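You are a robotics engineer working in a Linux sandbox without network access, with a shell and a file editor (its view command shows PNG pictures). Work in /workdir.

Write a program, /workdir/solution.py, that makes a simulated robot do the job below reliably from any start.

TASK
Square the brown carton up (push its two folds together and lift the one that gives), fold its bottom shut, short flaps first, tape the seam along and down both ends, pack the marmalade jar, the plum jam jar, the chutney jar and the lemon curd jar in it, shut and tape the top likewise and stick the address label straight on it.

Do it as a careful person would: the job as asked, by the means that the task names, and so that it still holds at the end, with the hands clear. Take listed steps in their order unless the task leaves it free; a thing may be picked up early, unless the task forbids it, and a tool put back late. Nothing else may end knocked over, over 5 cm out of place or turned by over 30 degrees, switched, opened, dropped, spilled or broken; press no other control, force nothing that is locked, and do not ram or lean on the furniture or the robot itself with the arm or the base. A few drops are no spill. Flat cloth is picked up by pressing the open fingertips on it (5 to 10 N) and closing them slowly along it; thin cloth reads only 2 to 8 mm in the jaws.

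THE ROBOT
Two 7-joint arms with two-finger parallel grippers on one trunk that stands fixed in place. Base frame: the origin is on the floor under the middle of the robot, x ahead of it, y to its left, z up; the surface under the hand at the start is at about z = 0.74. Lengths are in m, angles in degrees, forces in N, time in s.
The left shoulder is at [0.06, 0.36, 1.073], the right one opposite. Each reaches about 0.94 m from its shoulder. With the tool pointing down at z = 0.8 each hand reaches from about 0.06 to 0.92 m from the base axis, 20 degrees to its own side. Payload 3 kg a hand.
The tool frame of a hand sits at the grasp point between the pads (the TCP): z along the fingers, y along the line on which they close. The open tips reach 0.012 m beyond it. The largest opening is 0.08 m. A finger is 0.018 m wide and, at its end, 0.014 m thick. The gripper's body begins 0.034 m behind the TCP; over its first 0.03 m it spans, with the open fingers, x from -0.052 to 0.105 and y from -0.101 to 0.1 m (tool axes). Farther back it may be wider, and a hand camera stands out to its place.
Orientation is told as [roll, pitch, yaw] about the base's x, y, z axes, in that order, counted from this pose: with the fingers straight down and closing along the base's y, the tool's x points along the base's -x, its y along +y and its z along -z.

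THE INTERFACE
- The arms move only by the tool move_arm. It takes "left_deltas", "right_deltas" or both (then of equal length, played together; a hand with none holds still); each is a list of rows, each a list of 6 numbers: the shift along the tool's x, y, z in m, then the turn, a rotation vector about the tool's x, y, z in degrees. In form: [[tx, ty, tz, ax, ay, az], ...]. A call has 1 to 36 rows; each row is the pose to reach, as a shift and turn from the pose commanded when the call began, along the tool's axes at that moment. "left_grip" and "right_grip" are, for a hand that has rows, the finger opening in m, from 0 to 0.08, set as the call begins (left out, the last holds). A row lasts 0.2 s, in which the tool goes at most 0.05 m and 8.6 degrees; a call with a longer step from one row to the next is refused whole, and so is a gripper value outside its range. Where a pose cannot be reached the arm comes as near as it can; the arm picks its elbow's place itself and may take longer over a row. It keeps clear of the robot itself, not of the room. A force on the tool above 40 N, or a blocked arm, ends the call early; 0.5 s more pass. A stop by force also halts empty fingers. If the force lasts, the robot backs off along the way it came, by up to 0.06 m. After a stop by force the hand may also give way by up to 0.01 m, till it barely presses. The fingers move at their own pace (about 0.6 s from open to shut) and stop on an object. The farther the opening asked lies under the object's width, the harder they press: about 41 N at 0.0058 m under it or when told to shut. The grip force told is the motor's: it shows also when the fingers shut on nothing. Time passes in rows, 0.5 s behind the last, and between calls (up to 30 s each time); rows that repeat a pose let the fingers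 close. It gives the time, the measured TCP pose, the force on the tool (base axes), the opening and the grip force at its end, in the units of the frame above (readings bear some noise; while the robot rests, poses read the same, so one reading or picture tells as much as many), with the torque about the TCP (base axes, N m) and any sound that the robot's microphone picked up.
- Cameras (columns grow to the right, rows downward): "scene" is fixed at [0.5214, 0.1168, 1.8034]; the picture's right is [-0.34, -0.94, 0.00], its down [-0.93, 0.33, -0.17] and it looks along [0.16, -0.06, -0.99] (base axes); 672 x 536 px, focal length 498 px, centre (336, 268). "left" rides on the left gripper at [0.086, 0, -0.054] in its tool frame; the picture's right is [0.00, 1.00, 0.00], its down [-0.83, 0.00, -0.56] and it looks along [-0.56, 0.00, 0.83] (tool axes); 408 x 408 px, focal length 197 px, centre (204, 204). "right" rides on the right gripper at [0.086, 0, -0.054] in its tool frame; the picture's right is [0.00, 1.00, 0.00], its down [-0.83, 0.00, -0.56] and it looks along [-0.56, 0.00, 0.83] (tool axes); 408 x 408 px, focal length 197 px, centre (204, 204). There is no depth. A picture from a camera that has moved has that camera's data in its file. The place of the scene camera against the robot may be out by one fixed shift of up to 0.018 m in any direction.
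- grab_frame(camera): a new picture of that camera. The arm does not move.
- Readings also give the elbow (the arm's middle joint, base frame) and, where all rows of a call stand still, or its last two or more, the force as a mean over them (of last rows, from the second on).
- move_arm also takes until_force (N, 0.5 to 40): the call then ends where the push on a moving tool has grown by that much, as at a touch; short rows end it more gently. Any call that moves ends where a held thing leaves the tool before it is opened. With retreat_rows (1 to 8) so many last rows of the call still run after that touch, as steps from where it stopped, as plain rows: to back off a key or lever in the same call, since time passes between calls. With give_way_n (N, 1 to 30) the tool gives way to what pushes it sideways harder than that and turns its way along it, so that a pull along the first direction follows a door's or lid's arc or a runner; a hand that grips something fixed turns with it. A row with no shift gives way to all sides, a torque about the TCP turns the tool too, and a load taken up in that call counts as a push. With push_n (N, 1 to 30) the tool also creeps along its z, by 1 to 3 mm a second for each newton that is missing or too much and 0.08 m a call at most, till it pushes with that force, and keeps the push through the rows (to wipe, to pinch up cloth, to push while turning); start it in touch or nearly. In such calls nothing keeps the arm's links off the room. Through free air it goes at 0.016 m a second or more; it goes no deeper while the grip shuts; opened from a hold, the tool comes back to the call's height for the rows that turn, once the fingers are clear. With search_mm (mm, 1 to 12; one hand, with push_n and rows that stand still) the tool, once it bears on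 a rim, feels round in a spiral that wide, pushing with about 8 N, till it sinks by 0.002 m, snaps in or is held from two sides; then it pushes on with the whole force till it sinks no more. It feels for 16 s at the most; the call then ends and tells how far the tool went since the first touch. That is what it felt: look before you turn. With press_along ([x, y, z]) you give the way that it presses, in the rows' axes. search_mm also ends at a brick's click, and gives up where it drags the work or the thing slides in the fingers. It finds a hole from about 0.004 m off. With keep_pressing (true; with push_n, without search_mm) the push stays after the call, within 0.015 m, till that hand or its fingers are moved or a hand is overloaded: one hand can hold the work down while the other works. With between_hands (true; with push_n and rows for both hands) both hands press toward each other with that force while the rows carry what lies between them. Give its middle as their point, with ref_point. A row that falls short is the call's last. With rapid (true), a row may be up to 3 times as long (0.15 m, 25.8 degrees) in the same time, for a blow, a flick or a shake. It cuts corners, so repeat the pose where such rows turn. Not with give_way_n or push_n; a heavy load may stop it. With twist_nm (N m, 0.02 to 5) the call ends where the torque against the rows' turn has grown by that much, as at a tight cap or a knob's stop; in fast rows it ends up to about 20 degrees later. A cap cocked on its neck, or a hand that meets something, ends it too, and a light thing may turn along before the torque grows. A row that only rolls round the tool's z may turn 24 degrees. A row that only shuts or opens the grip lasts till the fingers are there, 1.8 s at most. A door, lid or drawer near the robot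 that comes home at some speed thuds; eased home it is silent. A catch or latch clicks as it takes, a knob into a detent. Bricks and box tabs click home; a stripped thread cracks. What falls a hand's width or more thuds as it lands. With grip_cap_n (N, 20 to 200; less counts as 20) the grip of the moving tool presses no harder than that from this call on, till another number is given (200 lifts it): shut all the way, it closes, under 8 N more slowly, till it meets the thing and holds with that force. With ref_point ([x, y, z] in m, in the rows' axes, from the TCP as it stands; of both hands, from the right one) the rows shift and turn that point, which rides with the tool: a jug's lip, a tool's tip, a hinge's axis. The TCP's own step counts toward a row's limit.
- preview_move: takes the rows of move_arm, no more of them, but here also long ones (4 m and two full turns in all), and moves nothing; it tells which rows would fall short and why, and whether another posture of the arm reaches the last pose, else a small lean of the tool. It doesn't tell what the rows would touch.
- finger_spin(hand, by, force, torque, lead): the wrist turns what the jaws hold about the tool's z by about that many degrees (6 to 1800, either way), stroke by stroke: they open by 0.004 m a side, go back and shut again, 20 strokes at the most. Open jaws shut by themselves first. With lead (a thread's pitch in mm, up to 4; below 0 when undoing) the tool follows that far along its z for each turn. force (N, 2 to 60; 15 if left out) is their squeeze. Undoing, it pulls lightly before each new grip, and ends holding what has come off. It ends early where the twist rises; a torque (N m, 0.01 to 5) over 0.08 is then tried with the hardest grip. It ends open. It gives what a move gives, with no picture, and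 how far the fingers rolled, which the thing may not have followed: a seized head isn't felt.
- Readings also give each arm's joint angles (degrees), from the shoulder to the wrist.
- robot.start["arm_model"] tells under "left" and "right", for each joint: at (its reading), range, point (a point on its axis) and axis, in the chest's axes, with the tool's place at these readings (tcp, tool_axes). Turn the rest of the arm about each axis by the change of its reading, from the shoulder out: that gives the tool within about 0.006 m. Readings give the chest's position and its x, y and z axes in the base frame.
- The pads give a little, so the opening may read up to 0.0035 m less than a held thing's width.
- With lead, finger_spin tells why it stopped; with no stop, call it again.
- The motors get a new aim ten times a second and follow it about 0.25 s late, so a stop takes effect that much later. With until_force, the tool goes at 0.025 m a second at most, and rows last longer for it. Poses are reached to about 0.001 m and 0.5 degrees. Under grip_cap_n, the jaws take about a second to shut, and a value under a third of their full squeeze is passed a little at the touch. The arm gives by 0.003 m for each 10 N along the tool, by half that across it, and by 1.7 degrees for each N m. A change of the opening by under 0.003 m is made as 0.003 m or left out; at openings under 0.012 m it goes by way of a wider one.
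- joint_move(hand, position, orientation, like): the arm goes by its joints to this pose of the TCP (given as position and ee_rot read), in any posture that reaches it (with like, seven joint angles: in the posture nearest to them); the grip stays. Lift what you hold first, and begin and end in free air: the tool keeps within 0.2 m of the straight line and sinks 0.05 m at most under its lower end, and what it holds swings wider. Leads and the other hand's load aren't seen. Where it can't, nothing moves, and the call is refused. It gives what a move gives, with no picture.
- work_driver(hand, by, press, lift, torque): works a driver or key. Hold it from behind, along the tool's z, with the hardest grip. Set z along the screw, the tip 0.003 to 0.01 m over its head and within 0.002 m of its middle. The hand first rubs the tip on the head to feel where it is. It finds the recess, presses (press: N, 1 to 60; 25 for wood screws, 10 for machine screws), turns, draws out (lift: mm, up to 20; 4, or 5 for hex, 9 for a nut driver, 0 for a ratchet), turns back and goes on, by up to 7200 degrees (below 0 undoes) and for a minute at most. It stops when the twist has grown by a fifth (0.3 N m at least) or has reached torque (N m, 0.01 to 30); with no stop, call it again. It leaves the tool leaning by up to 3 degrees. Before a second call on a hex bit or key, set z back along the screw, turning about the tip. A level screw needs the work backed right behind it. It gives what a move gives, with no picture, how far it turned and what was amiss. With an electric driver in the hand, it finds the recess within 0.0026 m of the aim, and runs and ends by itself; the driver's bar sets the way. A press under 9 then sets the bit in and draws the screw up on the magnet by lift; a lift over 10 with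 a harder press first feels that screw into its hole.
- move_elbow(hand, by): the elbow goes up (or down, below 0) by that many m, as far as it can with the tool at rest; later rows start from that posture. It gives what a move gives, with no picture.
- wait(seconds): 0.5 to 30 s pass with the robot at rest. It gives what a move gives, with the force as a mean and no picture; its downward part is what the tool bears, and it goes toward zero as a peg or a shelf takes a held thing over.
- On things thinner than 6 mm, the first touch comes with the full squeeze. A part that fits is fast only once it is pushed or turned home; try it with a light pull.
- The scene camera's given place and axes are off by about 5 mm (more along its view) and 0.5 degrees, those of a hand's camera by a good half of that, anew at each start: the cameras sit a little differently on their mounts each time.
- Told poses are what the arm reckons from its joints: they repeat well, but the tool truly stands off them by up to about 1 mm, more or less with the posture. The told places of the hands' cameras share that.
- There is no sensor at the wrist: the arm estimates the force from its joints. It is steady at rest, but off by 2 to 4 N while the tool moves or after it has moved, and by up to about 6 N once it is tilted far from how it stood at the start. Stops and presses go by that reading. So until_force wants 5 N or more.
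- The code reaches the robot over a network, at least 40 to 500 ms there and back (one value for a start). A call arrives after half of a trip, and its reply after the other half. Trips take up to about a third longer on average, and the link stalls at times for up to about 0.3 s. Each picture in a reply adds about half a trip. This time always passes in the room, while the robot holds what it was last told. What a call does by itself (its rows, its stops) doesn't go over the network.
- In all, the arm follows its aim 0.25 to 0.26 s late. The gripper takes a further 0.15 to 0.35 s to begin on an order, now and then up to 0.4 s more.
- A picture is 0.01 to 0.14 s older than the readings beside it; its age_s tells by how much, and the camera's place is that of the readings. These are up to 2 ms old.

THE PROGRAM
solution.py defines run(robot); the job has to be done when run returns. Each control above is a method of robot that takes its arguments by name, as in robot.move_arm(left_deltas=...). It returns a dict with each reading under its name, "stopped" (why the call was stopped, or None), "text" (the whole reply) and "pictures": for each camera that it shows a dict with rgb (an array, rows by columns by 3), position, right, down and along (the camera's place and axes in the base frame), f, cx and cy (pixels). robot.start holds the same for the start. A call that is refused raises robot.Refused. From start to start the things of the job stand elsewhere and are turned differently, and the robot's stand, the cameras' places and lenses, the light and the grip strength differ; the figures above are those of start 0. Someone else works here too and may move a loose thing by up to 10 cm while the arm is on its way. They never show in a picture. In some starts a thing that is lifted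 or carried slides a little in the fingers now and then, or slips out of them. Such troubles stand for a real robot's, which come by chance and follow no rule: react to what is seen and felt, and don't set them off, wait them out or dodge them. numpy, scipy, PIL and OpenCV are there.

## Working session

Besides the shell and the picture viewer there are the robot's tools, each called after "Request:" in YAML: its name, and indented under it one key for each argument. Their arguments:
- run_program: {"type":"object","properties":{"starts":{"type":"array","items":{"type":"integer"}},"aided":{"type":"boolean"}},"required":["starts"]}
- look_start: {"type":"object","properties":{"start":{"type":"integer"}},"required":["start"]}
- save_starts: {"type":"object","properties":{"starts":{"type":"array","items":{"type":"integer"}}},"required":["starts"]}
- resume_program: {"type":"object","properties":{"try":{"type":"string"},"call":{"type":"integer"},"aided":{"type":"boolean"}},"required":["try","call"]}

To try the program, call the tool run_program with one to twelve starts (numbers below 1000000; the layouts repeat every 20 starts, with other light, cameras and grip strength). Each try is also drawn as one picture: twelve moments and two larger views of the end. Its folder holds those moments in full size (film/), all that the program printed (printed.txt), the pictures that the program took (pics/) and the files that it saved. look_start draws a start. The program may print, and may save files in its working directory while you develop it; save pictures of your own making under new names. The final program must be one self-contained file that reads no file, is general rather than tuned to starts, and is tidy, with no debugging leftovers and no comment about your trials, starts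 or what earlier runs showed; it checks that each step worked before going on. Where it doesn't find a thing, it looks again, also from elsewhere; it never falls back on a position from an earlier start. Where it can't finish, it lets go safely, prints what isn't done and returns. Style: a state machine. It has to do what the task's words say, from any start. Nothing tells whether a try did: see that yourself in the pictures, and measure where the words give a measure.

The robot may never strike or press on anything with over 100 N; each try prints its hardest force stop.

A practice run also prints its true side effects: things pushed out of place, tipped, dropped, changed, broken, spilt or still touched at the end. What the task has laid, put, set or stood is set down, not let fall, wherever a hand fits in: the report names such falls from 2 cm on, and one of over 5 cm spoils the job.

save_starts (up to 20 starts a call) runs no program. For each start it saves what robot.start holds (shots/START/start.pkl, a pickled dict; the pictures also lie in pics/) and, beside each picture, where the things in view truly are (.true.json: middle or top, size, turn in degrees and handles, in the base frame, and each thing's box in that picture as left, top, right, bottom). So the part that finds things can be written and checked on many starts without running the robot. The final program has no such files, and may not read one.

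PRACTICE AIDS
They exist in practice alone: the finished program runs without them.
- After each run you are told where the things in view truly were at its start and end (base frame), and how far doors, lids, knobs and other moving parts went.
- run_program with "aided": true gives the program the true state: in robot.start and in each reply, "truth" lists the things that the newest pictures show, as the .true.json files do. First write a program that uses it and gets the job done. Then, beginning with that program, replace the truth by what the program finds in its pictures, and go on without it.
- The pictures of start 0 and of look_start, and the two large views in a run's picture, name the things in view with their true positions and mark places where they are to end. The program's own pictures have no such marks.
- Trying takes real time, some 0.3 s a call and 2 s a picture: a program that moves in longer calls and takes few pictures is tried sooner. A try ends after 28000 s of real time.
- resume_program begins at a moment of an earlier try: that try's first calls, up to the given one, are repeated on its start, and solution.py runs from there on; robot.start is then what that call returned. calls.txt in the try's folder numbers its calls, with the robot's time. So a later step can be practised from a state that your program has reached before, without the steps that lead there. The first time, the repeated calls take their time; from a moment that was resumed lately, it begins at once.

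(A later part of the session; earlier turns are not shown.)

```bash
cd /workdir; cat src/h_job.py | sed -n 331,600p
```

```text
        arms.go('left', *(straddling_near(carton, angle) for angle in sweep(20, 86)), step=.015)
        arms.press('left', 18, keep_pressing=True)
        arms.let_up('right', .03)
        arms.go('right', moved(arms.aim['right'], .12 * (UP + carton.place.u)))
        return 'take_gun'

    def hold_down(self):
        """Presses both long flaps shut with the left hand and keeps them so."""
        arms, carton = self.arms, self.carton
        arms.travel(straddling(carton, .12), None if self.loads else PARKED['right'], (.07, None))
        arms.go('left', straddling(carton, .065))
        arms.go('left', straddling(carton, .025), step=.012)
        arms.go('left', straddling(carton, .002), step=.006, grip=.05)
        arms.press('left', 18, keep_pressing=True)
        return 'lay_tape' if self.loads else 'take_gun'

    # ------------------------------------------------------------ tape

    def take_gun(self):
        """Lifts the gun in a light grip, so that it droops till its handle rests against the hand."""
        arms = self.arms

        def find(picture, near):
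            found = (locate([picture], GUN, near, reach, swing) for reach, swing in ((.03, 12), (.3, 180)))
            return next((place for place, quality in found if quality > .25), None)
        place = self.home_in('right', 'tape gun', self.room.gun, lambda gun: above(gun_at_rest(gun), .14), find)
        self.room.gun, self.gun_home = place, self.gun_home or place
        arms.go('right', above(gun_at_rest(place), .03), grip=.06)
        arms.go('right', gun_at_rest(place), step=.015)
        if not .017 < arms.grip('right', 0, rows=6, grip_cap_n=20) < .028:
            raise Setback('the handle is not between the fingers')
        self.droop = USUAL_DROOP
        self.loads['right'] = gun_at_rest(self.gun_home)
        arms.go('right', *[above(gun_at_rest(place), .11)] * 3, step=.02)
        arms.go('right', above(gun_at_rest(place), .3), grip=0, grip_cap_n=200)
        return 'lay_tape'

    def held_carton(self):
        """The carton as the left camera sees it from close by, while that hand holds it shut."""
        shut, picture = replace(self.carton, flaps=(90, 90, 90, 90)), self.look('left')
        place, score = candidates([picture], shut.shape, shut.place, .024, 6, .0015, BROAD)[0]
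        if score < .2 * agreement([picture], shut.shape, place)[1]:
            raise Setback('the carton is not under the left hand')
        return replace(self.carton, place=place) if place.distance(shut.place) > .005 else self.carton

    def lay_tape(self):
        """Rolls tape from just left of the seam's middle to the right end, and down that end."""
        arms = self.arms
        carton = self.carton = self.held_carton()

        def roller(u, z, pitch=GUN_PITCH):
            return taping(carton, u, z, pitch, self.droop)
        arms.go('right', roller(.25, .1), roller(.1, .07), step=FAST)
        self.centre_gun()
        arms.go('right', roller(-.02, .028), step=.007)
        if not arms.touch('right', -UP, .028):
            raise Setback('the roller does not meet the top')
        self.expect(flaps=(90, 90, 90, 90), tape=tuple({*carton.tape, 1}))
        z = (arms.aim['right'][0] - roller(0, 0)[0])[2] - .004
        arms.go('right', roller(-.02, z), roller(-.02, z), roller(.097, z), step=.008)
        arms.go('right', roller(.105, .03), roller(.136, .02, 25), roller(.136, -.002, 12), step=.012, twist=6)
        if not arms.touch('right', -carton.place.u, .034):
            raise Setback('the roller does not meet the end wall')
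        u = (arms.aim['right'][0] - roller(0, 0, 12)[0]) @ carton.place.u - .005
        arms.go('right', roller(u, -.002, 12), roller(u, -.002, 12), roller(u, -.05, 12), step=.005)
        arms.go('right', roller(.14, -.05, 12), roller(.22, -.02, 35), roller(.28, .06), twist=6)
        arms.let_up('left', .08)
        return 'inspect'

    def centre_gun(self):
        """Brings the roller over the seam. The left camera sees from its tape how far the gun has drooped."""
        place = self.carton.place
        for _ in range(6):
            self.arms.go('right', taping(self.carton, -.02, .04, GUN_PITCH, self.droop))
            face = [place.at(-.032, 0, self.carton.rim + z) for z in np.arange(.034, .06, .002)]
            offset, clearness = band(self.look('left'), 'tape', face, place.w, TAPE_WIDTH)
            if clearness > .5 and abs(offset) < .004:
                return
            error = math.degrees(offset / (GUN_ROLLER - GUN_HANDLE)[0]) if clearness > .5 else 11
            self.droop = (self.droop - error + 8) % 52 - 8
        raise Setback('the gun does not come over the seam')

    def tidy_gun(self):
        """Brings a gun that has slipped out of the hand back to its place."""
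        self.take_gun()
        return 'return_gun'

    def make_room(self):
        """Sets the gun a little aside for a while, because the flat carton is hemmed in."""
        self.take_gun()
        self.room.gun = replace(self.gun_home, y=self.gun_home.y - .05)
        self.loads['right'] = gun_at_rest(self.room.gun)
        self.put_back('right')
        return 'inspect'

    def return_gun(self):
        self.put_back('right')
        self.room.gun, self.gun_home = self.gun_home, None
        return 'inspect'

    def put_back(self, hand):
        """Sets what a hand holds down where it was taken from. If that is blocked, the next try is farther out."""
        arms, pose = self.arms, self.loads[hand]
        self.loads[hand] = moved(pose, .025 * unit((pose[0] - self.carton.top) * (1, 1, 0)))
        arms.travel(**{hand: above(pose, .27)})
        arms.go(hand, above(pose, .11))
        arms.go(hand, above(pose, .01), step=.012)
        arms.touch(hand, -UP, .013, step=.002)
        arms.grip(hand, .06)
        del self.loads[hand]
        arms.go(hand, above(pose, .2))
        arms.park(hand)

    # ------------------------------------------------------------ jars

    def sight_jar(self):
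        """Hovers over the next jar, taking those that stand first. Gives its name and where it is."""
        room, place = self.room, self.carton.place
        if not room.jars:
            raise Setback('a jar is missing from the carton')
        name = min(room.jars, key=lambda name: room.jars[name].lying)
        taboo = room.blocks(name) + [Block(place, END, WIDTH / 2, 1), Block(Place(), room.edge, 2, 1)]

        def hover(jar):
            return jar.at(z=.91), down(place.yaw + 90)
        self.arms.travel(above(hover(room.jars[name]), .09), PARKED['right'])
        room.jars[name] = self.home_in('left', name + ' jar', room.jars[name], hover,
                                       lambda picture, near: find_jar(picture, near, taboo))
        return name, room.jars[name]

    def lift_jar(self, pose, opening):
        arms = self.arms
        arms.travel(above(pose, .12))
        arms.go('left', above(pose, .035), grip=opening)
        arms.go('left', pose, step=.012)
        if not .041 < arms.grip('left', 0) < .058:
            raise Setback('the jar is not between the fingers')
        self.loads['left'] = pose
        arms.go('left', above(pose, .05), above(pose, .16))

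    def lower_jar(self, pose, opening):
        arms = self.arms
        arms.travel(above(pose, .145))
        arms.go('left', above(pose, .05))
        arms.go('left', above(pose, .01), step=.012)
        arms.touch('left', -UP, .016, step=.002)
        arms.grip('left', opening)
        del self.loads['left']
        arms.go('left', backed(arms.aim['left'], .04), above(backed(arms.aim['left'], .04), .11))

    def pack(self):
        """Takes the next jar by its lid and lowers it into a free slot till the hand meets the rim."""
        carton = self.carton
        name, jar = self.sight_jar()
        if jar.lying:
            return 'right_jar' if all(other.lying for other in self.room.jars.values()) else 'pack'
        axes = down(carton.place.yaw + 90)
        self.lift_jar((jar.at(z=JAR_TOP - .003), axes), .068)
        self.lower_jar((carton.place.at(*self.free_slots[0], carton.rim - .031), axes), .056)
        del self.room.jars[name]
        return 'inspect'

    def right_jar(self):
        """Stands a fallen jar up. It is first carried by its ends to where there is room, and turned to suit."""
        name, jar = self.sight_jar()
        if not jar.lying:
            return 'pack'
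        spot = self.room.jars[name] = self.room.free_spot(name)
        askew = wrap(jar.yaw - spot.yaw, 180)
        jar, swing = replace(jar, yaw=spot.yaw + askew), -askew
        if jar.distance(spot) < .03 and abs(askew) < 20:
            self.arms.travel(across_jar(jar, .14))
            if shows_lid(self.look('left'), jar):
                self.lift_jar(across_jar(jar), OPEN)
                self.lower_jar(righting_jar(spot), OPEN)
                self.arms.park('left')
                return 'pack'
            swing += math.copysign(180, askew)
        yaw = jar.yaw - 180 - math.copysign(90, askew)
        self.lift_jar((jar.at(z=JAR_AXIS + .02), down(yaw)), OPEN)
        self.lower_jar((spot.at(z=JAR_AXIS + .02), down(yaw + swing)), OPEN)
        return 'right_jar'

    # ------------------------------------------------------------ label

    def take_label(self):
        """Pinches the label's free end and peels it off the feeder."""
        arms = self.arms

        def find(picture, near):
            place, quality = locate([picture], LABEL, near, .12, 30)
            return place if quality > .27 else None
        arms.park(*HANDS)
        label = self.room.label = self.home_in('left', 'label', self.room.label,
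                                               lambda place: (place.at(-.03, z=.98), down(place.yaw)), find)
        pinch = backed(pinching(label.at(.023 - LABEL_LENGTH / 2, z=LABEL_HEIGHT), label.yaw), .012)
        arms.go('left', above(backed(pinch, .06), .1), backed(pinch, .04), grip=.04)
        arms.go('left', pinch, above(pinch, .014), step=.012)
        self.has_label = True
        arms.grip('left', 0)
        arms.go('left', above(backed(pinch, .03), .032), step=.008)
        arms.go('left', above(backed(pinch, .06), .088), pinching(label.at(-.1, z=1.03), label.yaw, 20), step=.02)
        if arms.gap('left') == 0 and find(self.look('left'), label):
            self.has_label = False
            raise Setback('the label is still on the feeder')
        return 'stick_label'

    def stick_label(self):
        """Lays the label from its far end on, which the right hand pins while the left one lets go."""
        self.find_carton(['right'])
        arms, carton = self.arms, self.carton
        u = carton.place.u
        arms.travel(lowering_label(carton, .18), dabbing(carton, .13, 0, .1), (None, 0))
        arms.go('left', lowering_label(carton, .12))
        self.has_label = False
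        arms.go('left', lowering_label(carton, .088), step=.015)
        arms.go('left', *(lowering_label(carton, height) for height in (.07, .05, .03)), step=.006)
        self.dab(.04, 0)
        arms.grip('left', .012, rows=3)
        arms.go('left', moved(arms.aim['left'], UP * .008 - u * .02), moved(arms.aim['left'], UP * .03 - u * .05), step=.006)
        arms.go('left', moved(arms.aim['left'], UP * .12 - u * .08))
        for spot in ((0, 0), (-.04, -.018), (-.04, .018)):
            arms.go('right', above(arms.aim['right'], .015))
            self.dab(*spot)
        arms.go('right', above(arms.aim['right'], .1))
        return 'inspect'

    def dab(self, u, w):
        self.arms.go('right', dabbing(self.carton, u, w, .015))
        if not self.arms.touch('right', -UP, .025):
            raise Setback('the fingers do not meet the top')

    # ------------------------------------------------------------ trouble

    def recover(self):
        """Frees the hands, so that a fresh look can tell how to go on."""
        arms = self.arms
        arms.accept(*HANDS)
        self.loads = {hand: pose for hand, pose in self.loads.items() if arms.grip(hand, 0) > .012}
        for hand in reversed(HANDS):
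            with suppress(OutOfReach):
                if hand not in self.loads and not (hand == 'left' and self.has_label):
                    arms.grip(hand, min(OPEN, arms.gap(hand) + .012), rows=2)
                    arms.go(hand, backed(arms.aim[hand], .03), step=.01)
            with suppress(OutOfReach):
                arms.go(hand, above(arms.aim[hand], max(.02, 1.06 - arms.aim[hand][0][2])))
        for hand in list(self.loads):
            self.put_back(hand)
        arms.park(*HANDS)
        return 'stick_label' if self.has_label else 'inspect' if self.guesses else 'survey'

    def give_up(self):
        with suppress(Setback, self.robot.Refused):
            self.recover()
            if self.has_label:
                self.arms.go('left', pinching(self.room.label.at(-.1, z=LABEL_HEIGHT + .09), self.room.label.yaw))
                self.arms.grip('left', OPEN)
                self.arms.park('left')
        print('Not done:', ', '.join(STAGES[self.stage:]))


def run(robot):
    Job(robot).run()
```

```bash
cd /workdir; cat src/f_poses.py src/g_room.py
```

```text
# ---------------------------------------------------------------- where the hands go
# Functions for both hands give the left and the right hand's pose.

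FRONT_TIP, BACK_PAD = (.009, 0, .012), (-.009, 0, .005)
GUN_HEIGHT, GUN_HANDLE, GUN_ROLLER = .769, vec(-.048, -.0165, 0), vec(.142, -.05, 0)
USUAL_DROOP, GUN_PITCH = 25, 48
STRADDLE, STAND_OFF = .06, .03
SLOTS = [(.041, -.033), (.041, .033), (-.041, -.033), (-.041, .033)]


def end_views(place, height):
    """Both cameras looking down at the carton from beyond its ends."""
    place = replace(place, yaw=np.clip(place.yaw, -130, -70))
    return [(place.at(side * .12, z=height), down(place.yaw + 90 + 90 * side)) for side in SIDES]


def beside_folds(carton, inward, left_height, right_height):
    """Shut fingers at the two folds of the flat or barely opened carton."""
    place, half = carton.place, (LENGTH + WIDTH * cosd(carton.skew)) / 2 - inward
    right_height += WIDTH * max(0, sind(carton.skew) - sind(8))
    return [tip_at(place.at(-half, z=TABLE + left_height), leaning(place.u, 5, place.u), FRONT_TIP),
            tip_at(place.at(half, z=TABLE + right_height), leaning(place.u, 4, place.u), BACK_PAD)]


def on_folds(place, skew, tilt, squeeze):
    """Shut fingers on the two folds of the lying carton, whose left fold is lifted by a tilt."""
    u, opened = place.u, min(1, skew / 60)
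    base = LENGTH * (u * cosd(tilt) - UP * sind(tilt))
    span = base + WIDTH * (u * cosd(skew - tilt) + UP * sind(skew - tilt))
    left, along = place.at(-span @ u / 2, z=TABLE + .0045 - base[2]), unit(span)
    return [tip_at(left + along * (squeeze / 2 - .002 * opened) - UP * .001,
                   leaning(u, max(5, skew - tilt - 27), u), FRONT_TIP),
            tip_at(left + span - along * (squeeze / 2 - .003 * opened),
                   leaning(u, max(4, math.degrees(math.asin(along[2]))), u), BACK_PAD)]


def tipping(carton, goal, angle):
    """The left hand pinching the upper flap of the lying carton and tipping it up by an angle."""
    share, bend = min(angle / 70, 1), np.interp(angle, [0, 28], [12, 0])
    place = carton.place.toward(goal, share)
    far, height = WALL + (CARD if carton.sealed else FLAP), WIDTH * sind(carton.skew) + .005
    lift = np.interp(angle, [0, 30, 70, 90], [.006, .02, .02, .007])
    pivot = place.at(WIDTH / 2 * cosd(carton.skew) - .05, far - (far + height / 2) * share, TABLE + lift)
    pinch = -place.w * (far + WALL + .06 * cosd(bend)) + UP * (height + .06 * sind(bend))
    ahead, aside, _ = carton.place.at(0, -.11) - SHOULDER['left']
    pointing = heading(place.yaw + 90 - np.clip(carton.place.yaw + 70 - math.degrees(math.atan2(aside, ahead)), 5, 40))
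    return (pivot + turn(place.u, -angle) @ pinch,
            turn(place.u, -max(angle, 28)) @ tool_axes(pointing, np.cross(UP, pointing)))


def before_tipping(carton):
    """The left hand just short of the upper flap of the lying carton."""
    pinch = tipping(carton, carton.place, 0)
    return moved(pinch, -.055 * unit(pinch[1][:, 2] * (1, 1, 0)) + UP * .01)


def tumbling(place, angle, gap, lift=0.):
    """Shut fingertips on both end walls of the bottom-up carton, rolling it away by an angle."""
    u, half_height, half_width = place.u, WALL + FLAP / 2, WIDTH / 2 + CARD / 2
    middle = place.at(z=TABLE + half_height * cosd(angle) + half_width * sind(angle) + lift)
    spot = middle + turn(u, -angle) @ (UP * (half_height - .02) - place.w * (half_width - .02))
    return [tip_at(spot + side * u * (END + gap), turn(u, 65 - angle) @ tool_axes(-side * u, UP), (0, 0, .012))
            for side in SIDES]


def behind_flap(hinge, outward, angle, face, radius, thickness):
    """The middle of a fingertip that holds a flap at an angle; the finger's face leans out by face."""
    def along(a):
        return UP * cosd(a) - outward * sind(a)
    if angle < -face:
        return hinge + FLAP * along(angle) - (FLAP - radius) * along(-face) + thickness * along(-face - 90)
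    return hinge + radius * along(angle) + thickness * along(angle - 90)


def short_opening(angle):
    """The hands are shut under a short flap that hangs outward, where room is scarce, and open after that."""
    return OPEN if angle > -25 else 0


def folding_short(carton, angle, gap=0.):
    """The inner finger of each hand behind a short flap."""
    lean = np.interp(angle, [-40, 30, 130, 165], [13, 20, 20, 13])
    radius = np.interp(angle, [0, 90, 120, 165], [.058, .042, .04, .028])
    poses = []
    for side in SIDES:
        outward = side * carton.place.u
        point = behind_flap(carton.top + outward * .104 - UP * .004, outward, angle, lean - 11, radius, .009)
        finger = (0, side * (.007 + short_opening(angle) / 2), .005)
        poses.append(tip_at(point + outward * gap, leaning(-outward, lean, -carton.place.w), finger))
    return poses


def folding_long(carton, angle, gap=0., right_shift=0.):
    """Shut fingers behind the long flaps, the left hand at the near one."""
    lean, radius = np.interp(angle, [-40, 30], [30, 42]), np.interp(angle, [0, 90], [.058, .048])
    poses = []
    for side, shift in zip(SIDES, (0, right_shift)):
        outward = side * carton.place.w
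        point = behind_flap(carton.place.at(shift, side * WIDTH / 2, carton.rim), outward, angle, lean, radius, .011)
        poses.append(tip_at(point + outward * gap, leaning(-outward, lean, outward), (0, 0, .004)))
    return poses


def spreading(carton, long, angle):
    """Shut fingers inside the long or the short flaps, holding them at an angle."""
    across, half, drop, lean = (carton.place.w, .074, 0, 22) if long else (carton.place.u, .104, .004, 15)
    return [tip_at(carton.top - UP * drop + outward * (half - .06 * sind(angle) - .012 * cosd(angle))
                   + UP * (.06 * cosd(angle) - .012 * sind(angle)), leaning(-outward, lean, outward), (0, 0, .004))
            for outward in (-across, across)]


def holding_short(carton, height):
    """The open right hand with one finger on each short flap."""
    return carton.place.at(0, .046, carton.rim + height), leaning(-carton.place.w, 17, carton.place.w)


def straddling(carton, height, w=0.):
    """The left hand at the left end with one finger on each long flap."""
    return tip_at(carton.place.at(-.078, w, carton.rim + .002 + height),
                  leaning(carton.place.u, 28, -carton.place.u), FRONT_TIP)


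def straddling_near(carton, angle):
    """The straddling hand with its near finger behind the near flap."""
    return straddling(carton, .045 * cosd(angle) + .002 * sind(angle),
                      (STRADDLE - WIDTH) / 2 + .045 * sind(angle) - .002 * cosd(angle))


def gripping_gun(handle, gun_axes, droop):
    """The right hand on the gun, whose nose has sunk about the pads by a droop."""
    return handle, gun_axes @ turn(vec(0, 1, 0), -droop) @ DOWNWARD


def gun_at_rest(place):
    return gripping_gun(place.at(*GUN_HANDLE[:2], GUN_HEIGHT), turn(UP, place.yaw), 0)


def taping(carton, u, z, pitch, droop):
    """The gun upright over the seam, with its roller's axis at u and z from the middle of the top."""
    nose = -carton.place.u * cosd(pitch) - UP * sind(pitch)
    axes = tool_axes(carton.place.w, nose)
    return gripping_gun(carton.place.at(u, 0, carton.rim + z) + axes @ (GUN_HANDLE - GUN_ROLLER), axes, droop)


def across_jar(jar, height=0.):
    """The left hand across a lying jar, leaning over its lid."""
    return jar.at(.01, z=JAR_AXIS + .002 + height), leaning(-jar.u, 20, jar.u)


def righting_jar(place):
    """The left hand that took a lying jar, leaning so that the jar stands."""
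    return place.at(z=JAR_TOP - .014), leaning(heading(-120), 63, UP)


def pinching(point, yaw, pitch=50):
    """Fingers pointing along a heading and downward, closing on something level."""
    return point, leaning(heading(yaw), pitch, heading(yaw + 90))


def label_spot(carton):
    return carton.place.shifted(w=.03)


def lowering_label(carton, height):
    """The left hand at a height over the top, with the hanging label's far end over its place."""
    back = np.interp(height, [.03, .05, .07, .084], [.102, .095, .084, .073])
    return pinching(label_spot(carton).at(.055 - back, z=carton.rim + .002 + height), carton.place.yaw)


def dabbing(carton, u, w, height):
    """The shut right hand at a height over a point of the label."""
    return label_spot(carton).at(u, w, carton.rim + .0155 + height), leaning(-carton.place.u, 10, carton.place.u)


# ---------------------------------------------------------------- room to work in

HAND_HULL = np.array([(0, y, .012) for y in (-.02, .02)]
                     + [(x, y, z) for x in (-.02, .02) for y in np.linspace(-.1, .1, 9) for z in (-.036, -.11)]
                     + [(-.052, 0, -.045), (.075, 0, -.05), (.108, 0, -.05), (.108, 0, -.08)]
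                     + [(x, y, -.21) for x in (-.05, .05) for y in (-.05, .05)])


def hull_of(poses):
    return np.vstack([point + HAND_HULL @ axes.T for point, axes in poses])


@dataclass(frozen=True)
class Block:
    """Something to keep clear of: a box with rounded corners, which may slope away along its u."""
    place: Place
    half_u: float
    half_w: float
    top: float
    rounding: float = .02
    slope: float = 0.

    def distance(self, points):
        u, w, z = np.moveaxis((points - self.place.at()) @ turn(UP, self.place.yaw), -1, 0)
        beyond = abs(u - self.slope * z) - self.half_u, abs(w) - self.half_w
        return np.maximum(np.hypot(*np.maximum(np.add(beyond, self.rounding), 0)) - self.rounding, z + TABLE - self.top)


def outline(carton):
    """Points round the room that the carton takes up on the table."""
    place, steps = carton.place, np.linspace(-1, 1, 17)
    if not carton.standing:
        half_u, half_w = (LENGTH + WIDTH * cosd(carton.skew)) / 2, WALL + FLAP
        return np.array([place.at(u * half_u, w * half_w) for u in steps for w in steps if 1 in (abs(u), abs(w))])
    points = [place.at(u, w) for u, w in circle(.15)]
    if carton.sealed and not carton.tape:
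        spread, z = .065, carton.rim - .04
        points += [place.at(side * (LENGTH / 2 + spread), step * WIDTH / 2, z) for side in SIDES for step in steps]
        points += [place.at(step * LENGTH / 2, side * (WIDTH / 2 + spread), z) for side in SIDES for step in steps]
    return np.array(points)


# What the hands do at each of the carton's sites, as pairs of poses, and where that is easiest.

def at_flat_site(carton):
    return [beside_folds(carton, -.008, .003, .009)]


def at_lying_site(carton):
    folds = [] if carton.sealed else [on_folds(carton.place, 120, 28, 0), on_folds(carton.place, 56, 1, -.04)]
    rolled = [tumbling(carton.place, 90, .02)] if carton.sealed else []
    return folds + rolled + [(before_tipping(carton), None)]


def at_bench(carton):
    flaps = -70 if carton.sealed else 0
    return ([fold(carton, angle, STAND_OFF) for fold in (folding_short, folding_long) for angle in (flaps, 30)]
            + [(tipping(carton, carton.place, angle), None) for angle in (75, 90)]
            + [spreading(carton, long, -130) for long in (True, False) if carton.sealed] + at_tape_site(carton))


def at_tape_site(carton):
    return [(straddling(carton, 0), taping(carton, -.02, .014, GUN_PITCH, USUAL_DROOP)), ((carton.top, down()), None)]


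def at_tumble_site(carton):
    return [tumbling(carton.place, 0, .02)]


def at_label_site(carton):
    return [(lowering_label(carton, .03), dabbing(carton, .04, 0, 0))]


EASIEST = {at_flat_site: Place(.5, -.22, -100), at_lying_site: Place(.51, -.22, -113), at_bench: Place(.47, -.22, -119),
           at_tape_site: Place(.47, -.22, -114), at_tumble_site: Place(.48, -.22, -104),
           at_label_site: Place(.47, -.22, -114)}


@dataclass
class Room:
    """What stands round the carton."""
    edge: float
    leaflet: Place
    tray: Place
    label: Place
    gun: Place
    jars: dict

    @property
    def feeder(self):
        return Block(self.label.shifted(.015), .072, .06, LABEL_HEIGHT)

    def blocks(self, but=None):
        """The leaflet, the feeder, the gun and the jars, but for a named one."""
        return [Block(self.leaflet.shifted(.1), .1, .215, 1.005, slope=.75), self.feeder,
                Block(self.gun.shifted(.038, .009), .054, .054, .797, .054), Block(self.gun.shifted(.09, -.04), .066, .024, .797),
                Block(self.gun.shifted(-.085, -.017), .07, .02, .781),
                *(Block(jar, .024, .024, JAR_TOP, .024) for name, jar in self.jars.items() if name != but)]

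    def crowding(self, points):
        """By how much a standing carton at some points is too near for a hand to take the gun."""
        return .15 - Block(self.gun.shifted(*GUN_HANDLE[:2]), .03, .1, 1.).distance(points)

    def easiest(self, work):
        return replace(EASIEST[work], x=max(EASIEST[work].x, self.edge + .14))

    def free_spot(self, name):
        """The place on the tray with the most room for standing a fallen jar up."""
        def clearance(spot):
            hull = hull_of((across_jar(spot), righting_jar(spot)))
            return min(.025, *(block.distance(hull).min() for block in self.blocks(name)))
        return max((Jar(self.tray.x + x, self.tray.y + y, 90, True) for x in (-.02, -.04) for y in (0, .035, -.035)), key=clearance)

    def strain(self, carton, work, shifts=np.zeros((1, 3))):
        """How awkward some work is with the carton at its place, for each shift of it."""
        poses = [(hand, pose) for pair in work(carton) for hand, pose in zip(HANDS, pair) if pose is not None]
        hulls = np.vstack([outline(carton), hull_of(pose for _, pose in poses)])
        blocks = self.blocks() + [Block(self.tray, .09, .09, .752)]
        clearance = np.min([block.distance(hulls + shifts[:, None]).min(1) for block in blocks], 0)
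        reaches = np.array([np.linalg.norm(wrist_from_shoulder(hand, pose) + shifts, axis=1) for hand, pose in poses])
        cramped = vec(*(LEAST_REACH[hand] for hand, _ in poses))[:, None] - reaches
        middles, easiest = carton.place.at() + shifts, self.easiest(work)
        x, y, _ = middles.T
        faults = ((.015 - clearance) / .004, (reaches.max(0) - .76) / .01, cramped.max(0) / .01,
                  (self.edge + .085 - x) / .01, carton.standing * self.crowding(middles) / .004)
        return (sum(np.maximum(fault, 0) ** 2 for fault in faults)
                + ((x - easiest.x) / .04) ** 2 + ((y - easiest.y) / .07) ** 2 + ((carton.place.yaw - easiest.yaw) / 7) ** 2)

    def site(self, carton, work):
        """The place where a carton suits some work best."""
        easiest, found = self.easiest(work), []
        shifts = grid(np.arange(-.1, .15, .01), np.arange(-.14, .18, .01)).reshape(-1, 3)
        for yaw in easiest.yaw + np.arange(-32, 21, 4):
            strains = self.strain(replace(carton, place=replace(easiest, yaw=yaw)), work, shifts)
            found.append((Place(*(easiest.at() + shifts[np.argmin(strains)])[:2], yaw), -strains.min()))
        return best_of(found)[0]

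    def better_site(self, carton, work):
        """The best place for some work, if it is worth shoving the carton there."""
        site = self.site(carton, work)
        return site if self.strain(carton, work) > self.strain(replace(carton, place=site), work) + 3 else None
```

```bash
cd /workdir; python3 -c "import dev"; cp job.py solution.py; cp job.py job_078.py; cat src/d_things.py; python3 an.py 078 | grep -A14 213 | head -60
```

```text
# ---------------------------------------------------------------- the things of the job

LENGTH, WIDTH, CARD = .21, .15, .0033
WALL, FLAP, SHORT_HINGE = .0505, .076, .047
END, FLAT, TAPE_WIDTH = .1085, 2.3, .048
JAR_TOP, JAR_AXIS, LABEL_HEIGHT = .798, .766, .815
LID_TINT = {'marmalade': (85, 60), 'plum jam': (25, 0), 'chutney': (35, 28), 'lemon curd': (35, 130)}
LABEL_LENGTH, LABEL_WIDTH = .114, .076

GUN = (Shape().patch(circle(.037, .038, .009), .797, 'red').patch(circle(.054, .038, .009), .797, 'tape', margin=.006)
       .patch(oblong(-.153, -.035, -.028, -.005), .777, 'red'))
TRAY = Shape().patch(oblong(-.09, .09, -.09, .09), .752, 'tray', margin=.006)
LEAFLET = Shape().patch(oblong(0, .04, -.21, .21), .742, 'white', margin=.006)
LID = Shape().patch(circle(.0235), JAR_TOP, 'lid')
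LUMP = Shape().patch(circle(.028), .768, 'jam', edge=0, margin=.012)


def label_shape(height):
    corners = oblong(-LABEL_LENGTH / 2, LABEL_LENGTH / 2, -LABEL_WIDTH / 2, LABEL_WIDTH / 2)
    return Shape().patch(corners, height, 'white', edge=1, margin=.003)


LABEL = label_shape(LABEL_HEIGHT)


class JarShape(Shape):
    """A jar round an axis that points to its lid. Its outline depends on where it is seen from."""

    def __init__(self, height, axis):
        super().__init__()
        self.middle, self.axis = UP * height, axis
        self.marks = self.seen_from(vec(.1, .1, 2))

    def seen_from(self, eye):
        sight = unit(eye - self.middle)
        side = unit(np.cross(self.axis, sight))
        front, near_end = np.cross(side, self.axis), np.sign(sight @ self.axis)

        def arc(station, way=1, radius=.0232):
            return [self.middle + station * self.axis + radius * (side * cosd(a) + way * front * sind(a))
                    for a in range(0, 181, 20)]
        shape, rim = Shape(), arc(.027, -near_end) + arc(-.026, near_end, .022)[::-1]
        for start, end in pairwise(rim + rim[:1]):
            shape.border(start, end, 'jam', .004 * unit(np.cross(sight, end - start)))
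        for station in (.027 * near_end, .017, .003, -.016):
            for start, end in pairwise(arc(station)[1:-1]):
                shape.line(start, end)
        for station, weight in ((.022, 3), (.012, -1), (-.021, -2)):
            shape.add(arc(station)[1:-1], UP, COLOURS.index('gold'), weight)
        if near_end > 0:
            shape.add(arc(.027, 1, .013)[::2] + arc(.027, -1, .013)[1::2], UP, COLOURS.index('lid'), sight @ self.axis)
        return shape.marks


STANDING_JAR, LYING_JAR = JarShape(.771, UP), JarShape(JAR_AXIS, vec(1, 0, 0))


@dataclass(frozen=True)
class Jar(Place):
    """Where a jar is. The heading of a lying one points to its lid."""
    lying: bool = False


@dataclass(frozen=True)
class Carton:
    """The carton as a tube with flaps. Lying, its working end points at the robot; standing, it points up.

    skew is the angle between neighbouring walls. flaps are the working end's near, far, left and right
    flaps, in degrees inward from straight. tape lists the halves of its seam that are taped (-1 is the
    left one, 1 the right one). sealed says that the other end is taped shut.
    """
    place: Place
    standing: bool = False
    sealed: bool = False
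    skew: float = FLAT
    flaps: tuple = (0, 0, 0, 0)
    tape: tuple = ()

    @property
    def rim(self):
        """Height of the standing carton's upper hinges."""
        return TABLE + 2 * WALL + (.002 if self.sealed else FLAP)

    @property
    def top(self):
        return self.place.at(z=self.rim)

    def with_flap(self, index, angle):
        return replace(self, flaps=(*self.flaps[:index], angle, *self.flaps[index + 1:]))

    @cached_property
    def shape(self):
        u, w = vec(1, 0, 0), vec(0, 1, 0)
        if self.standing:
            deep, axis, middle = w, UP, UP * (self.rim - WALL)
        else:
            deep, axis, middle = UP, -w, UP * (TABLE + CARD + WIDTH / 2 * sind(self.skew))
        long, short = u * LENGTH, (u * cosd(self.skew) + deep * sind(self.skew)) * WIDTH
        sides = ((long, -short, WALL), (-long, short, WALL), (-short, -long, SHORT_HINGE), (short, long, SHORT_HINGE))
        shape = Shape()
        for (run, offset, hinge), angle in zip(sides, self.flaps):
            outward = unit(np.cross(run, axis))
            start = middle + (offset - run) / 2 + outward * CARD / 2
            shape.panel(start - axis * hinge, run, 2 * hinge * axis)
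            start, run = start + .003 * unit(run), run - .006 * unit(run)
            shape.panel(start + axis * hinge, run, FLAP * (axis * cosd(angle) - outward * sind(angle)))
            if not self.sealed:
                shape.panel(start - axis * hinge, run, -FLAP * axis)
        for side in self.tape:
            for outward in (-w, w):
                corner = vec(side * END, 0, self.rim + CARD) + outward * TAPE_WIDTH / 2
                for end in (corner * (0, 1, 1), corner - UP * .055):
                    shape.border(corner, end, 'tape', -.006 * outward)
        return shape


def table_edge(pictures):
    """How far ahead the table begins."""
    xs = np.arange(.15, .7, .002)
    points = grid(xs, np.arange(-.4, .2, .01), TABLE)
    warmth = np.median([picture.sample(picture.rgb[..., 0] - picture.rgb[..., 2], points) for picture in pictures], (0, 1))
    return xs[np.argmax(warmth > .7 * (WOOD[0] - WOOD[2]))]


def evidence(pictures, carton, shifts=np.zeros((1, 3)), sigma=BROAD):
    """How much speaks for a carton, for each shift. Edges that should show and do not count against it."""
    score, in_view = agreement(pictures, carton.shape, carton.place, shifts, sigma)
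    return score - .04 * in_view


def likeliest(pictures, cartons, play, sigma):
    """The one of some cartons that fits best, if each may lie off its place by some play."""
    shifts = grid(*[play * vec(0, -1, 1)] * 2).reshape(-1, 3)
    scores = np.array([evidence(pictures, carton, shifts, sigma) for carton in cartons])
    best, shift = np.unravel_index(np.argmax(scores), scores.shape)
    place = cartons[best].place
    return replace(cartons[best], place=Place(*(place.at() + shifts[shift])[:2], place.yaw))


def fit_carton(pictures, carton, reach, swing):
    """The carton's place, skew and flaps as the pictures show them, sought from a guess."""
    carton = replace(carton, place=candidates(pictures, carton.shape, carton.place, reach, swing, .005, BROAD)[0][0])
    for spread, play, sigma in ((1, .005, BROAD), (.2, .001, SHARP)):
        if not carton.sealed:
            skews = np.unique(np.clip(carton.skew + spread * np.arange(-40, 41, 4), FLAT, 94))
            carton = likeliest(pictures, [replace(carton, skew=skew) for skew in skews], play, sigma)
        for index, most in enumerate((90, 90, 105, 105) if carton.standing and not carton.tape else ()):
            angles = np.unique(np.clip(carton.flaps[index] + spread * np.arange(-180, 181, 5), -95, most))
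            carton = likeliest(pictures, [carton.with_flap(index, angle) for angle in angles], 0, sigma)
        carton = replace(carton, place=refine(pictures, carton.shape, carton.place, 3)[0])
    return carton


def recognise(pictures, guesses, reach, swing):
    """The carton that fits best, sought from each guess, and the share of it that the pictures confirm."""
    carton = likeliest(pictures, [fit_carton(pictures, guess, reach, swing) for guess in guesses], 0, SHARP)
    score, in_view = agreement(pictures, carton.shape, carton.place)
    return carton, score[0] / max(in_view, 1)


def taped(picture, carton, side):
    """Whether tape runs from the middle of the seam to one end of the carton and down its wall."""
    line = [(u, .002) for u in np.arange(-.01, .1, .003)] + [(END, z) for z in np.arange(-.006, -.05, -.003)]
    points = np.array([[carton.place.at(side * u, w, carton.rim + z) for u, z in line] for w in (-.015, .015, -.035, .035)])
    shades = np.log(picture.sample(blur(picture.rgb, .8), points) + 3)
    bare = np.linalg.norm(shades[:2] - shades[2:], axis=2) < .1
    return all(np.convolve(row, np.ones(4)).max() < 4 for row in bare)


def band(picture, colour, points, across, width):
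    """How far to the side of some points a band of one colour runs, and how distinct it is."""
    offsets = np.arange(-.07, .07, .001)
    shares = picture.sample(picture.colours[colour], np.array(points)[:, None] + offsets[:, None] * across)
    profile = np.sort(shares, 0)[-3:].mean(0)
    margin = np.ones(6) / -12
    scores = np.correlate(profile, np.hstack([margin, np.ones(round(width / .001)) * .001 / width, margin]), 'same')
    return offsets[np.argmax(scores)], scores.max()


def spots(picture, shape, near, reach, count, taboo):
    """The places around another and outside some blocks where a round shape of a jar's size fits best."""
    steps = np.arange(-reach, reach, .004)
    shifts = grid(steps, steps).reshape(-1, 3)
    scores = agreement([picture], shape, Place(near.x, near.y), shifts, BROAD)[0]
    for block in taboo:
        scores[block.distance(near.at() + shifts) < .015] = -np.inf
    for _ in range(count):
        best = shifts[np.argmax(scores)]
        yield Place(near.x + best[0], near.y + best[1])
        scores[np.linalg.norm(shifts - best, axis=1) < .044] = -np.inf


def jar_at(picture, near):
    """The jar close to a place, as it stands or lies, and how well it shows."""
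    place, standing = locate([picture], STANDING_JAR, Place(near.x, near.y), .02, 0)
    fallen, lying = best_of(locate([picture], LYING_JAR, Place(near.x, near.y, yaw), .02, 90) for yaw in (0, 180))
    if lying > standing + .02:
        return Jar(fallen.x, fallen.y, fallen.yaw, True), lying
    place, lid = locate([picture], LID, place, .01, 0)
    return Jar(place.x, place.y), min(lid, 1.5 * standing)


def find_jar(picture, near, taboo):
    """The jar close to a place, or else the likeliest one farther off and outside some blocks, if any."""
    jar, quality = jar_at(picture, near)
    if quality < .22:
        found = [jar_at(picture, spot) for shape in (LID, LUMP) for spot in spots(picture, shape, near, .3, 4, taboo)]
        jar, quality = best_of((jar, quality * all(block.distance(jar.at()) > 0 for block in taboo)) for jar, quality in found)
    return jar if quality > .22 else None


def shows_lid(picture, jar):
    """Whether the end of a lying jar that its heading points to is checked."""
    steps = np.linspace(-.013, .013, 27)
    end = jar.at(.027, z=JAR_AXIS) + steps[:, None, None] * UP + steps[:, None] * jar.w
    shade = np.log(picture.sample(picture.rgb[..., 2], end) + 10)
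    return np.median(abs(blur(shade, .7) - blur(shade, 3))) > .13


def name_jars(picture, places, names):
    """The place of each named jar, told by the colour of its lid."""
    def tint(place):
        steps = np.linspace(-.013, .013, 14)
        lid = picture.sample(picture.rgb, grid(place.x + steps, place.y + steps, JAR_TOP)).reshape(-1, 3)
        return -np.diff(lid[lid.sum(1) <= np.percentile(lid.sum(1), 40)].mean(0))
    unlike = [[np.linalg.norm(tint(place) - LID_TINT[name]) for place in places] for name in names]
    return {names[row]: places[col] for row, col in zip(*linear_sum_assignment(unlike))}
078_start213
   minq 0.11
   square@17 stopped in row 13 (right hand): the force on the tool passed its limit at 40 N
   stand@47 the left hand cannot reach [ 0.37 -0.14  0.89]
   pack@227 stopped in row 5 (left hand): the held thing left the tool
   pack@247 relook ['(0.5104 0.3240 0.0) q0.36', '(0.5116 0.3230 0.0) q0.39']
   pack@247 stopped in row 1 (left hand): the force on the tool passed its limit at 66 N
   pack@266 relook ['(0.5030 0.3028 0.0) q0.34', '(0.5030 0.3016 0.0) q0.33']
   pack@266 stopped in row 1 (left hand): the force on the tool passed its limit at 55 N
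   pack@285 relook ['(0.4920 0.2912 0.0) q0.33', '(0.4930 0.2908 0.0) q0.33']
   pack@285 stopped in row 3 (left hand): the force on the tool passed its limit at 55 N
078_start217 minq 0.11
078_start220 minq 0.10
078_start221
   minq 0.12
```

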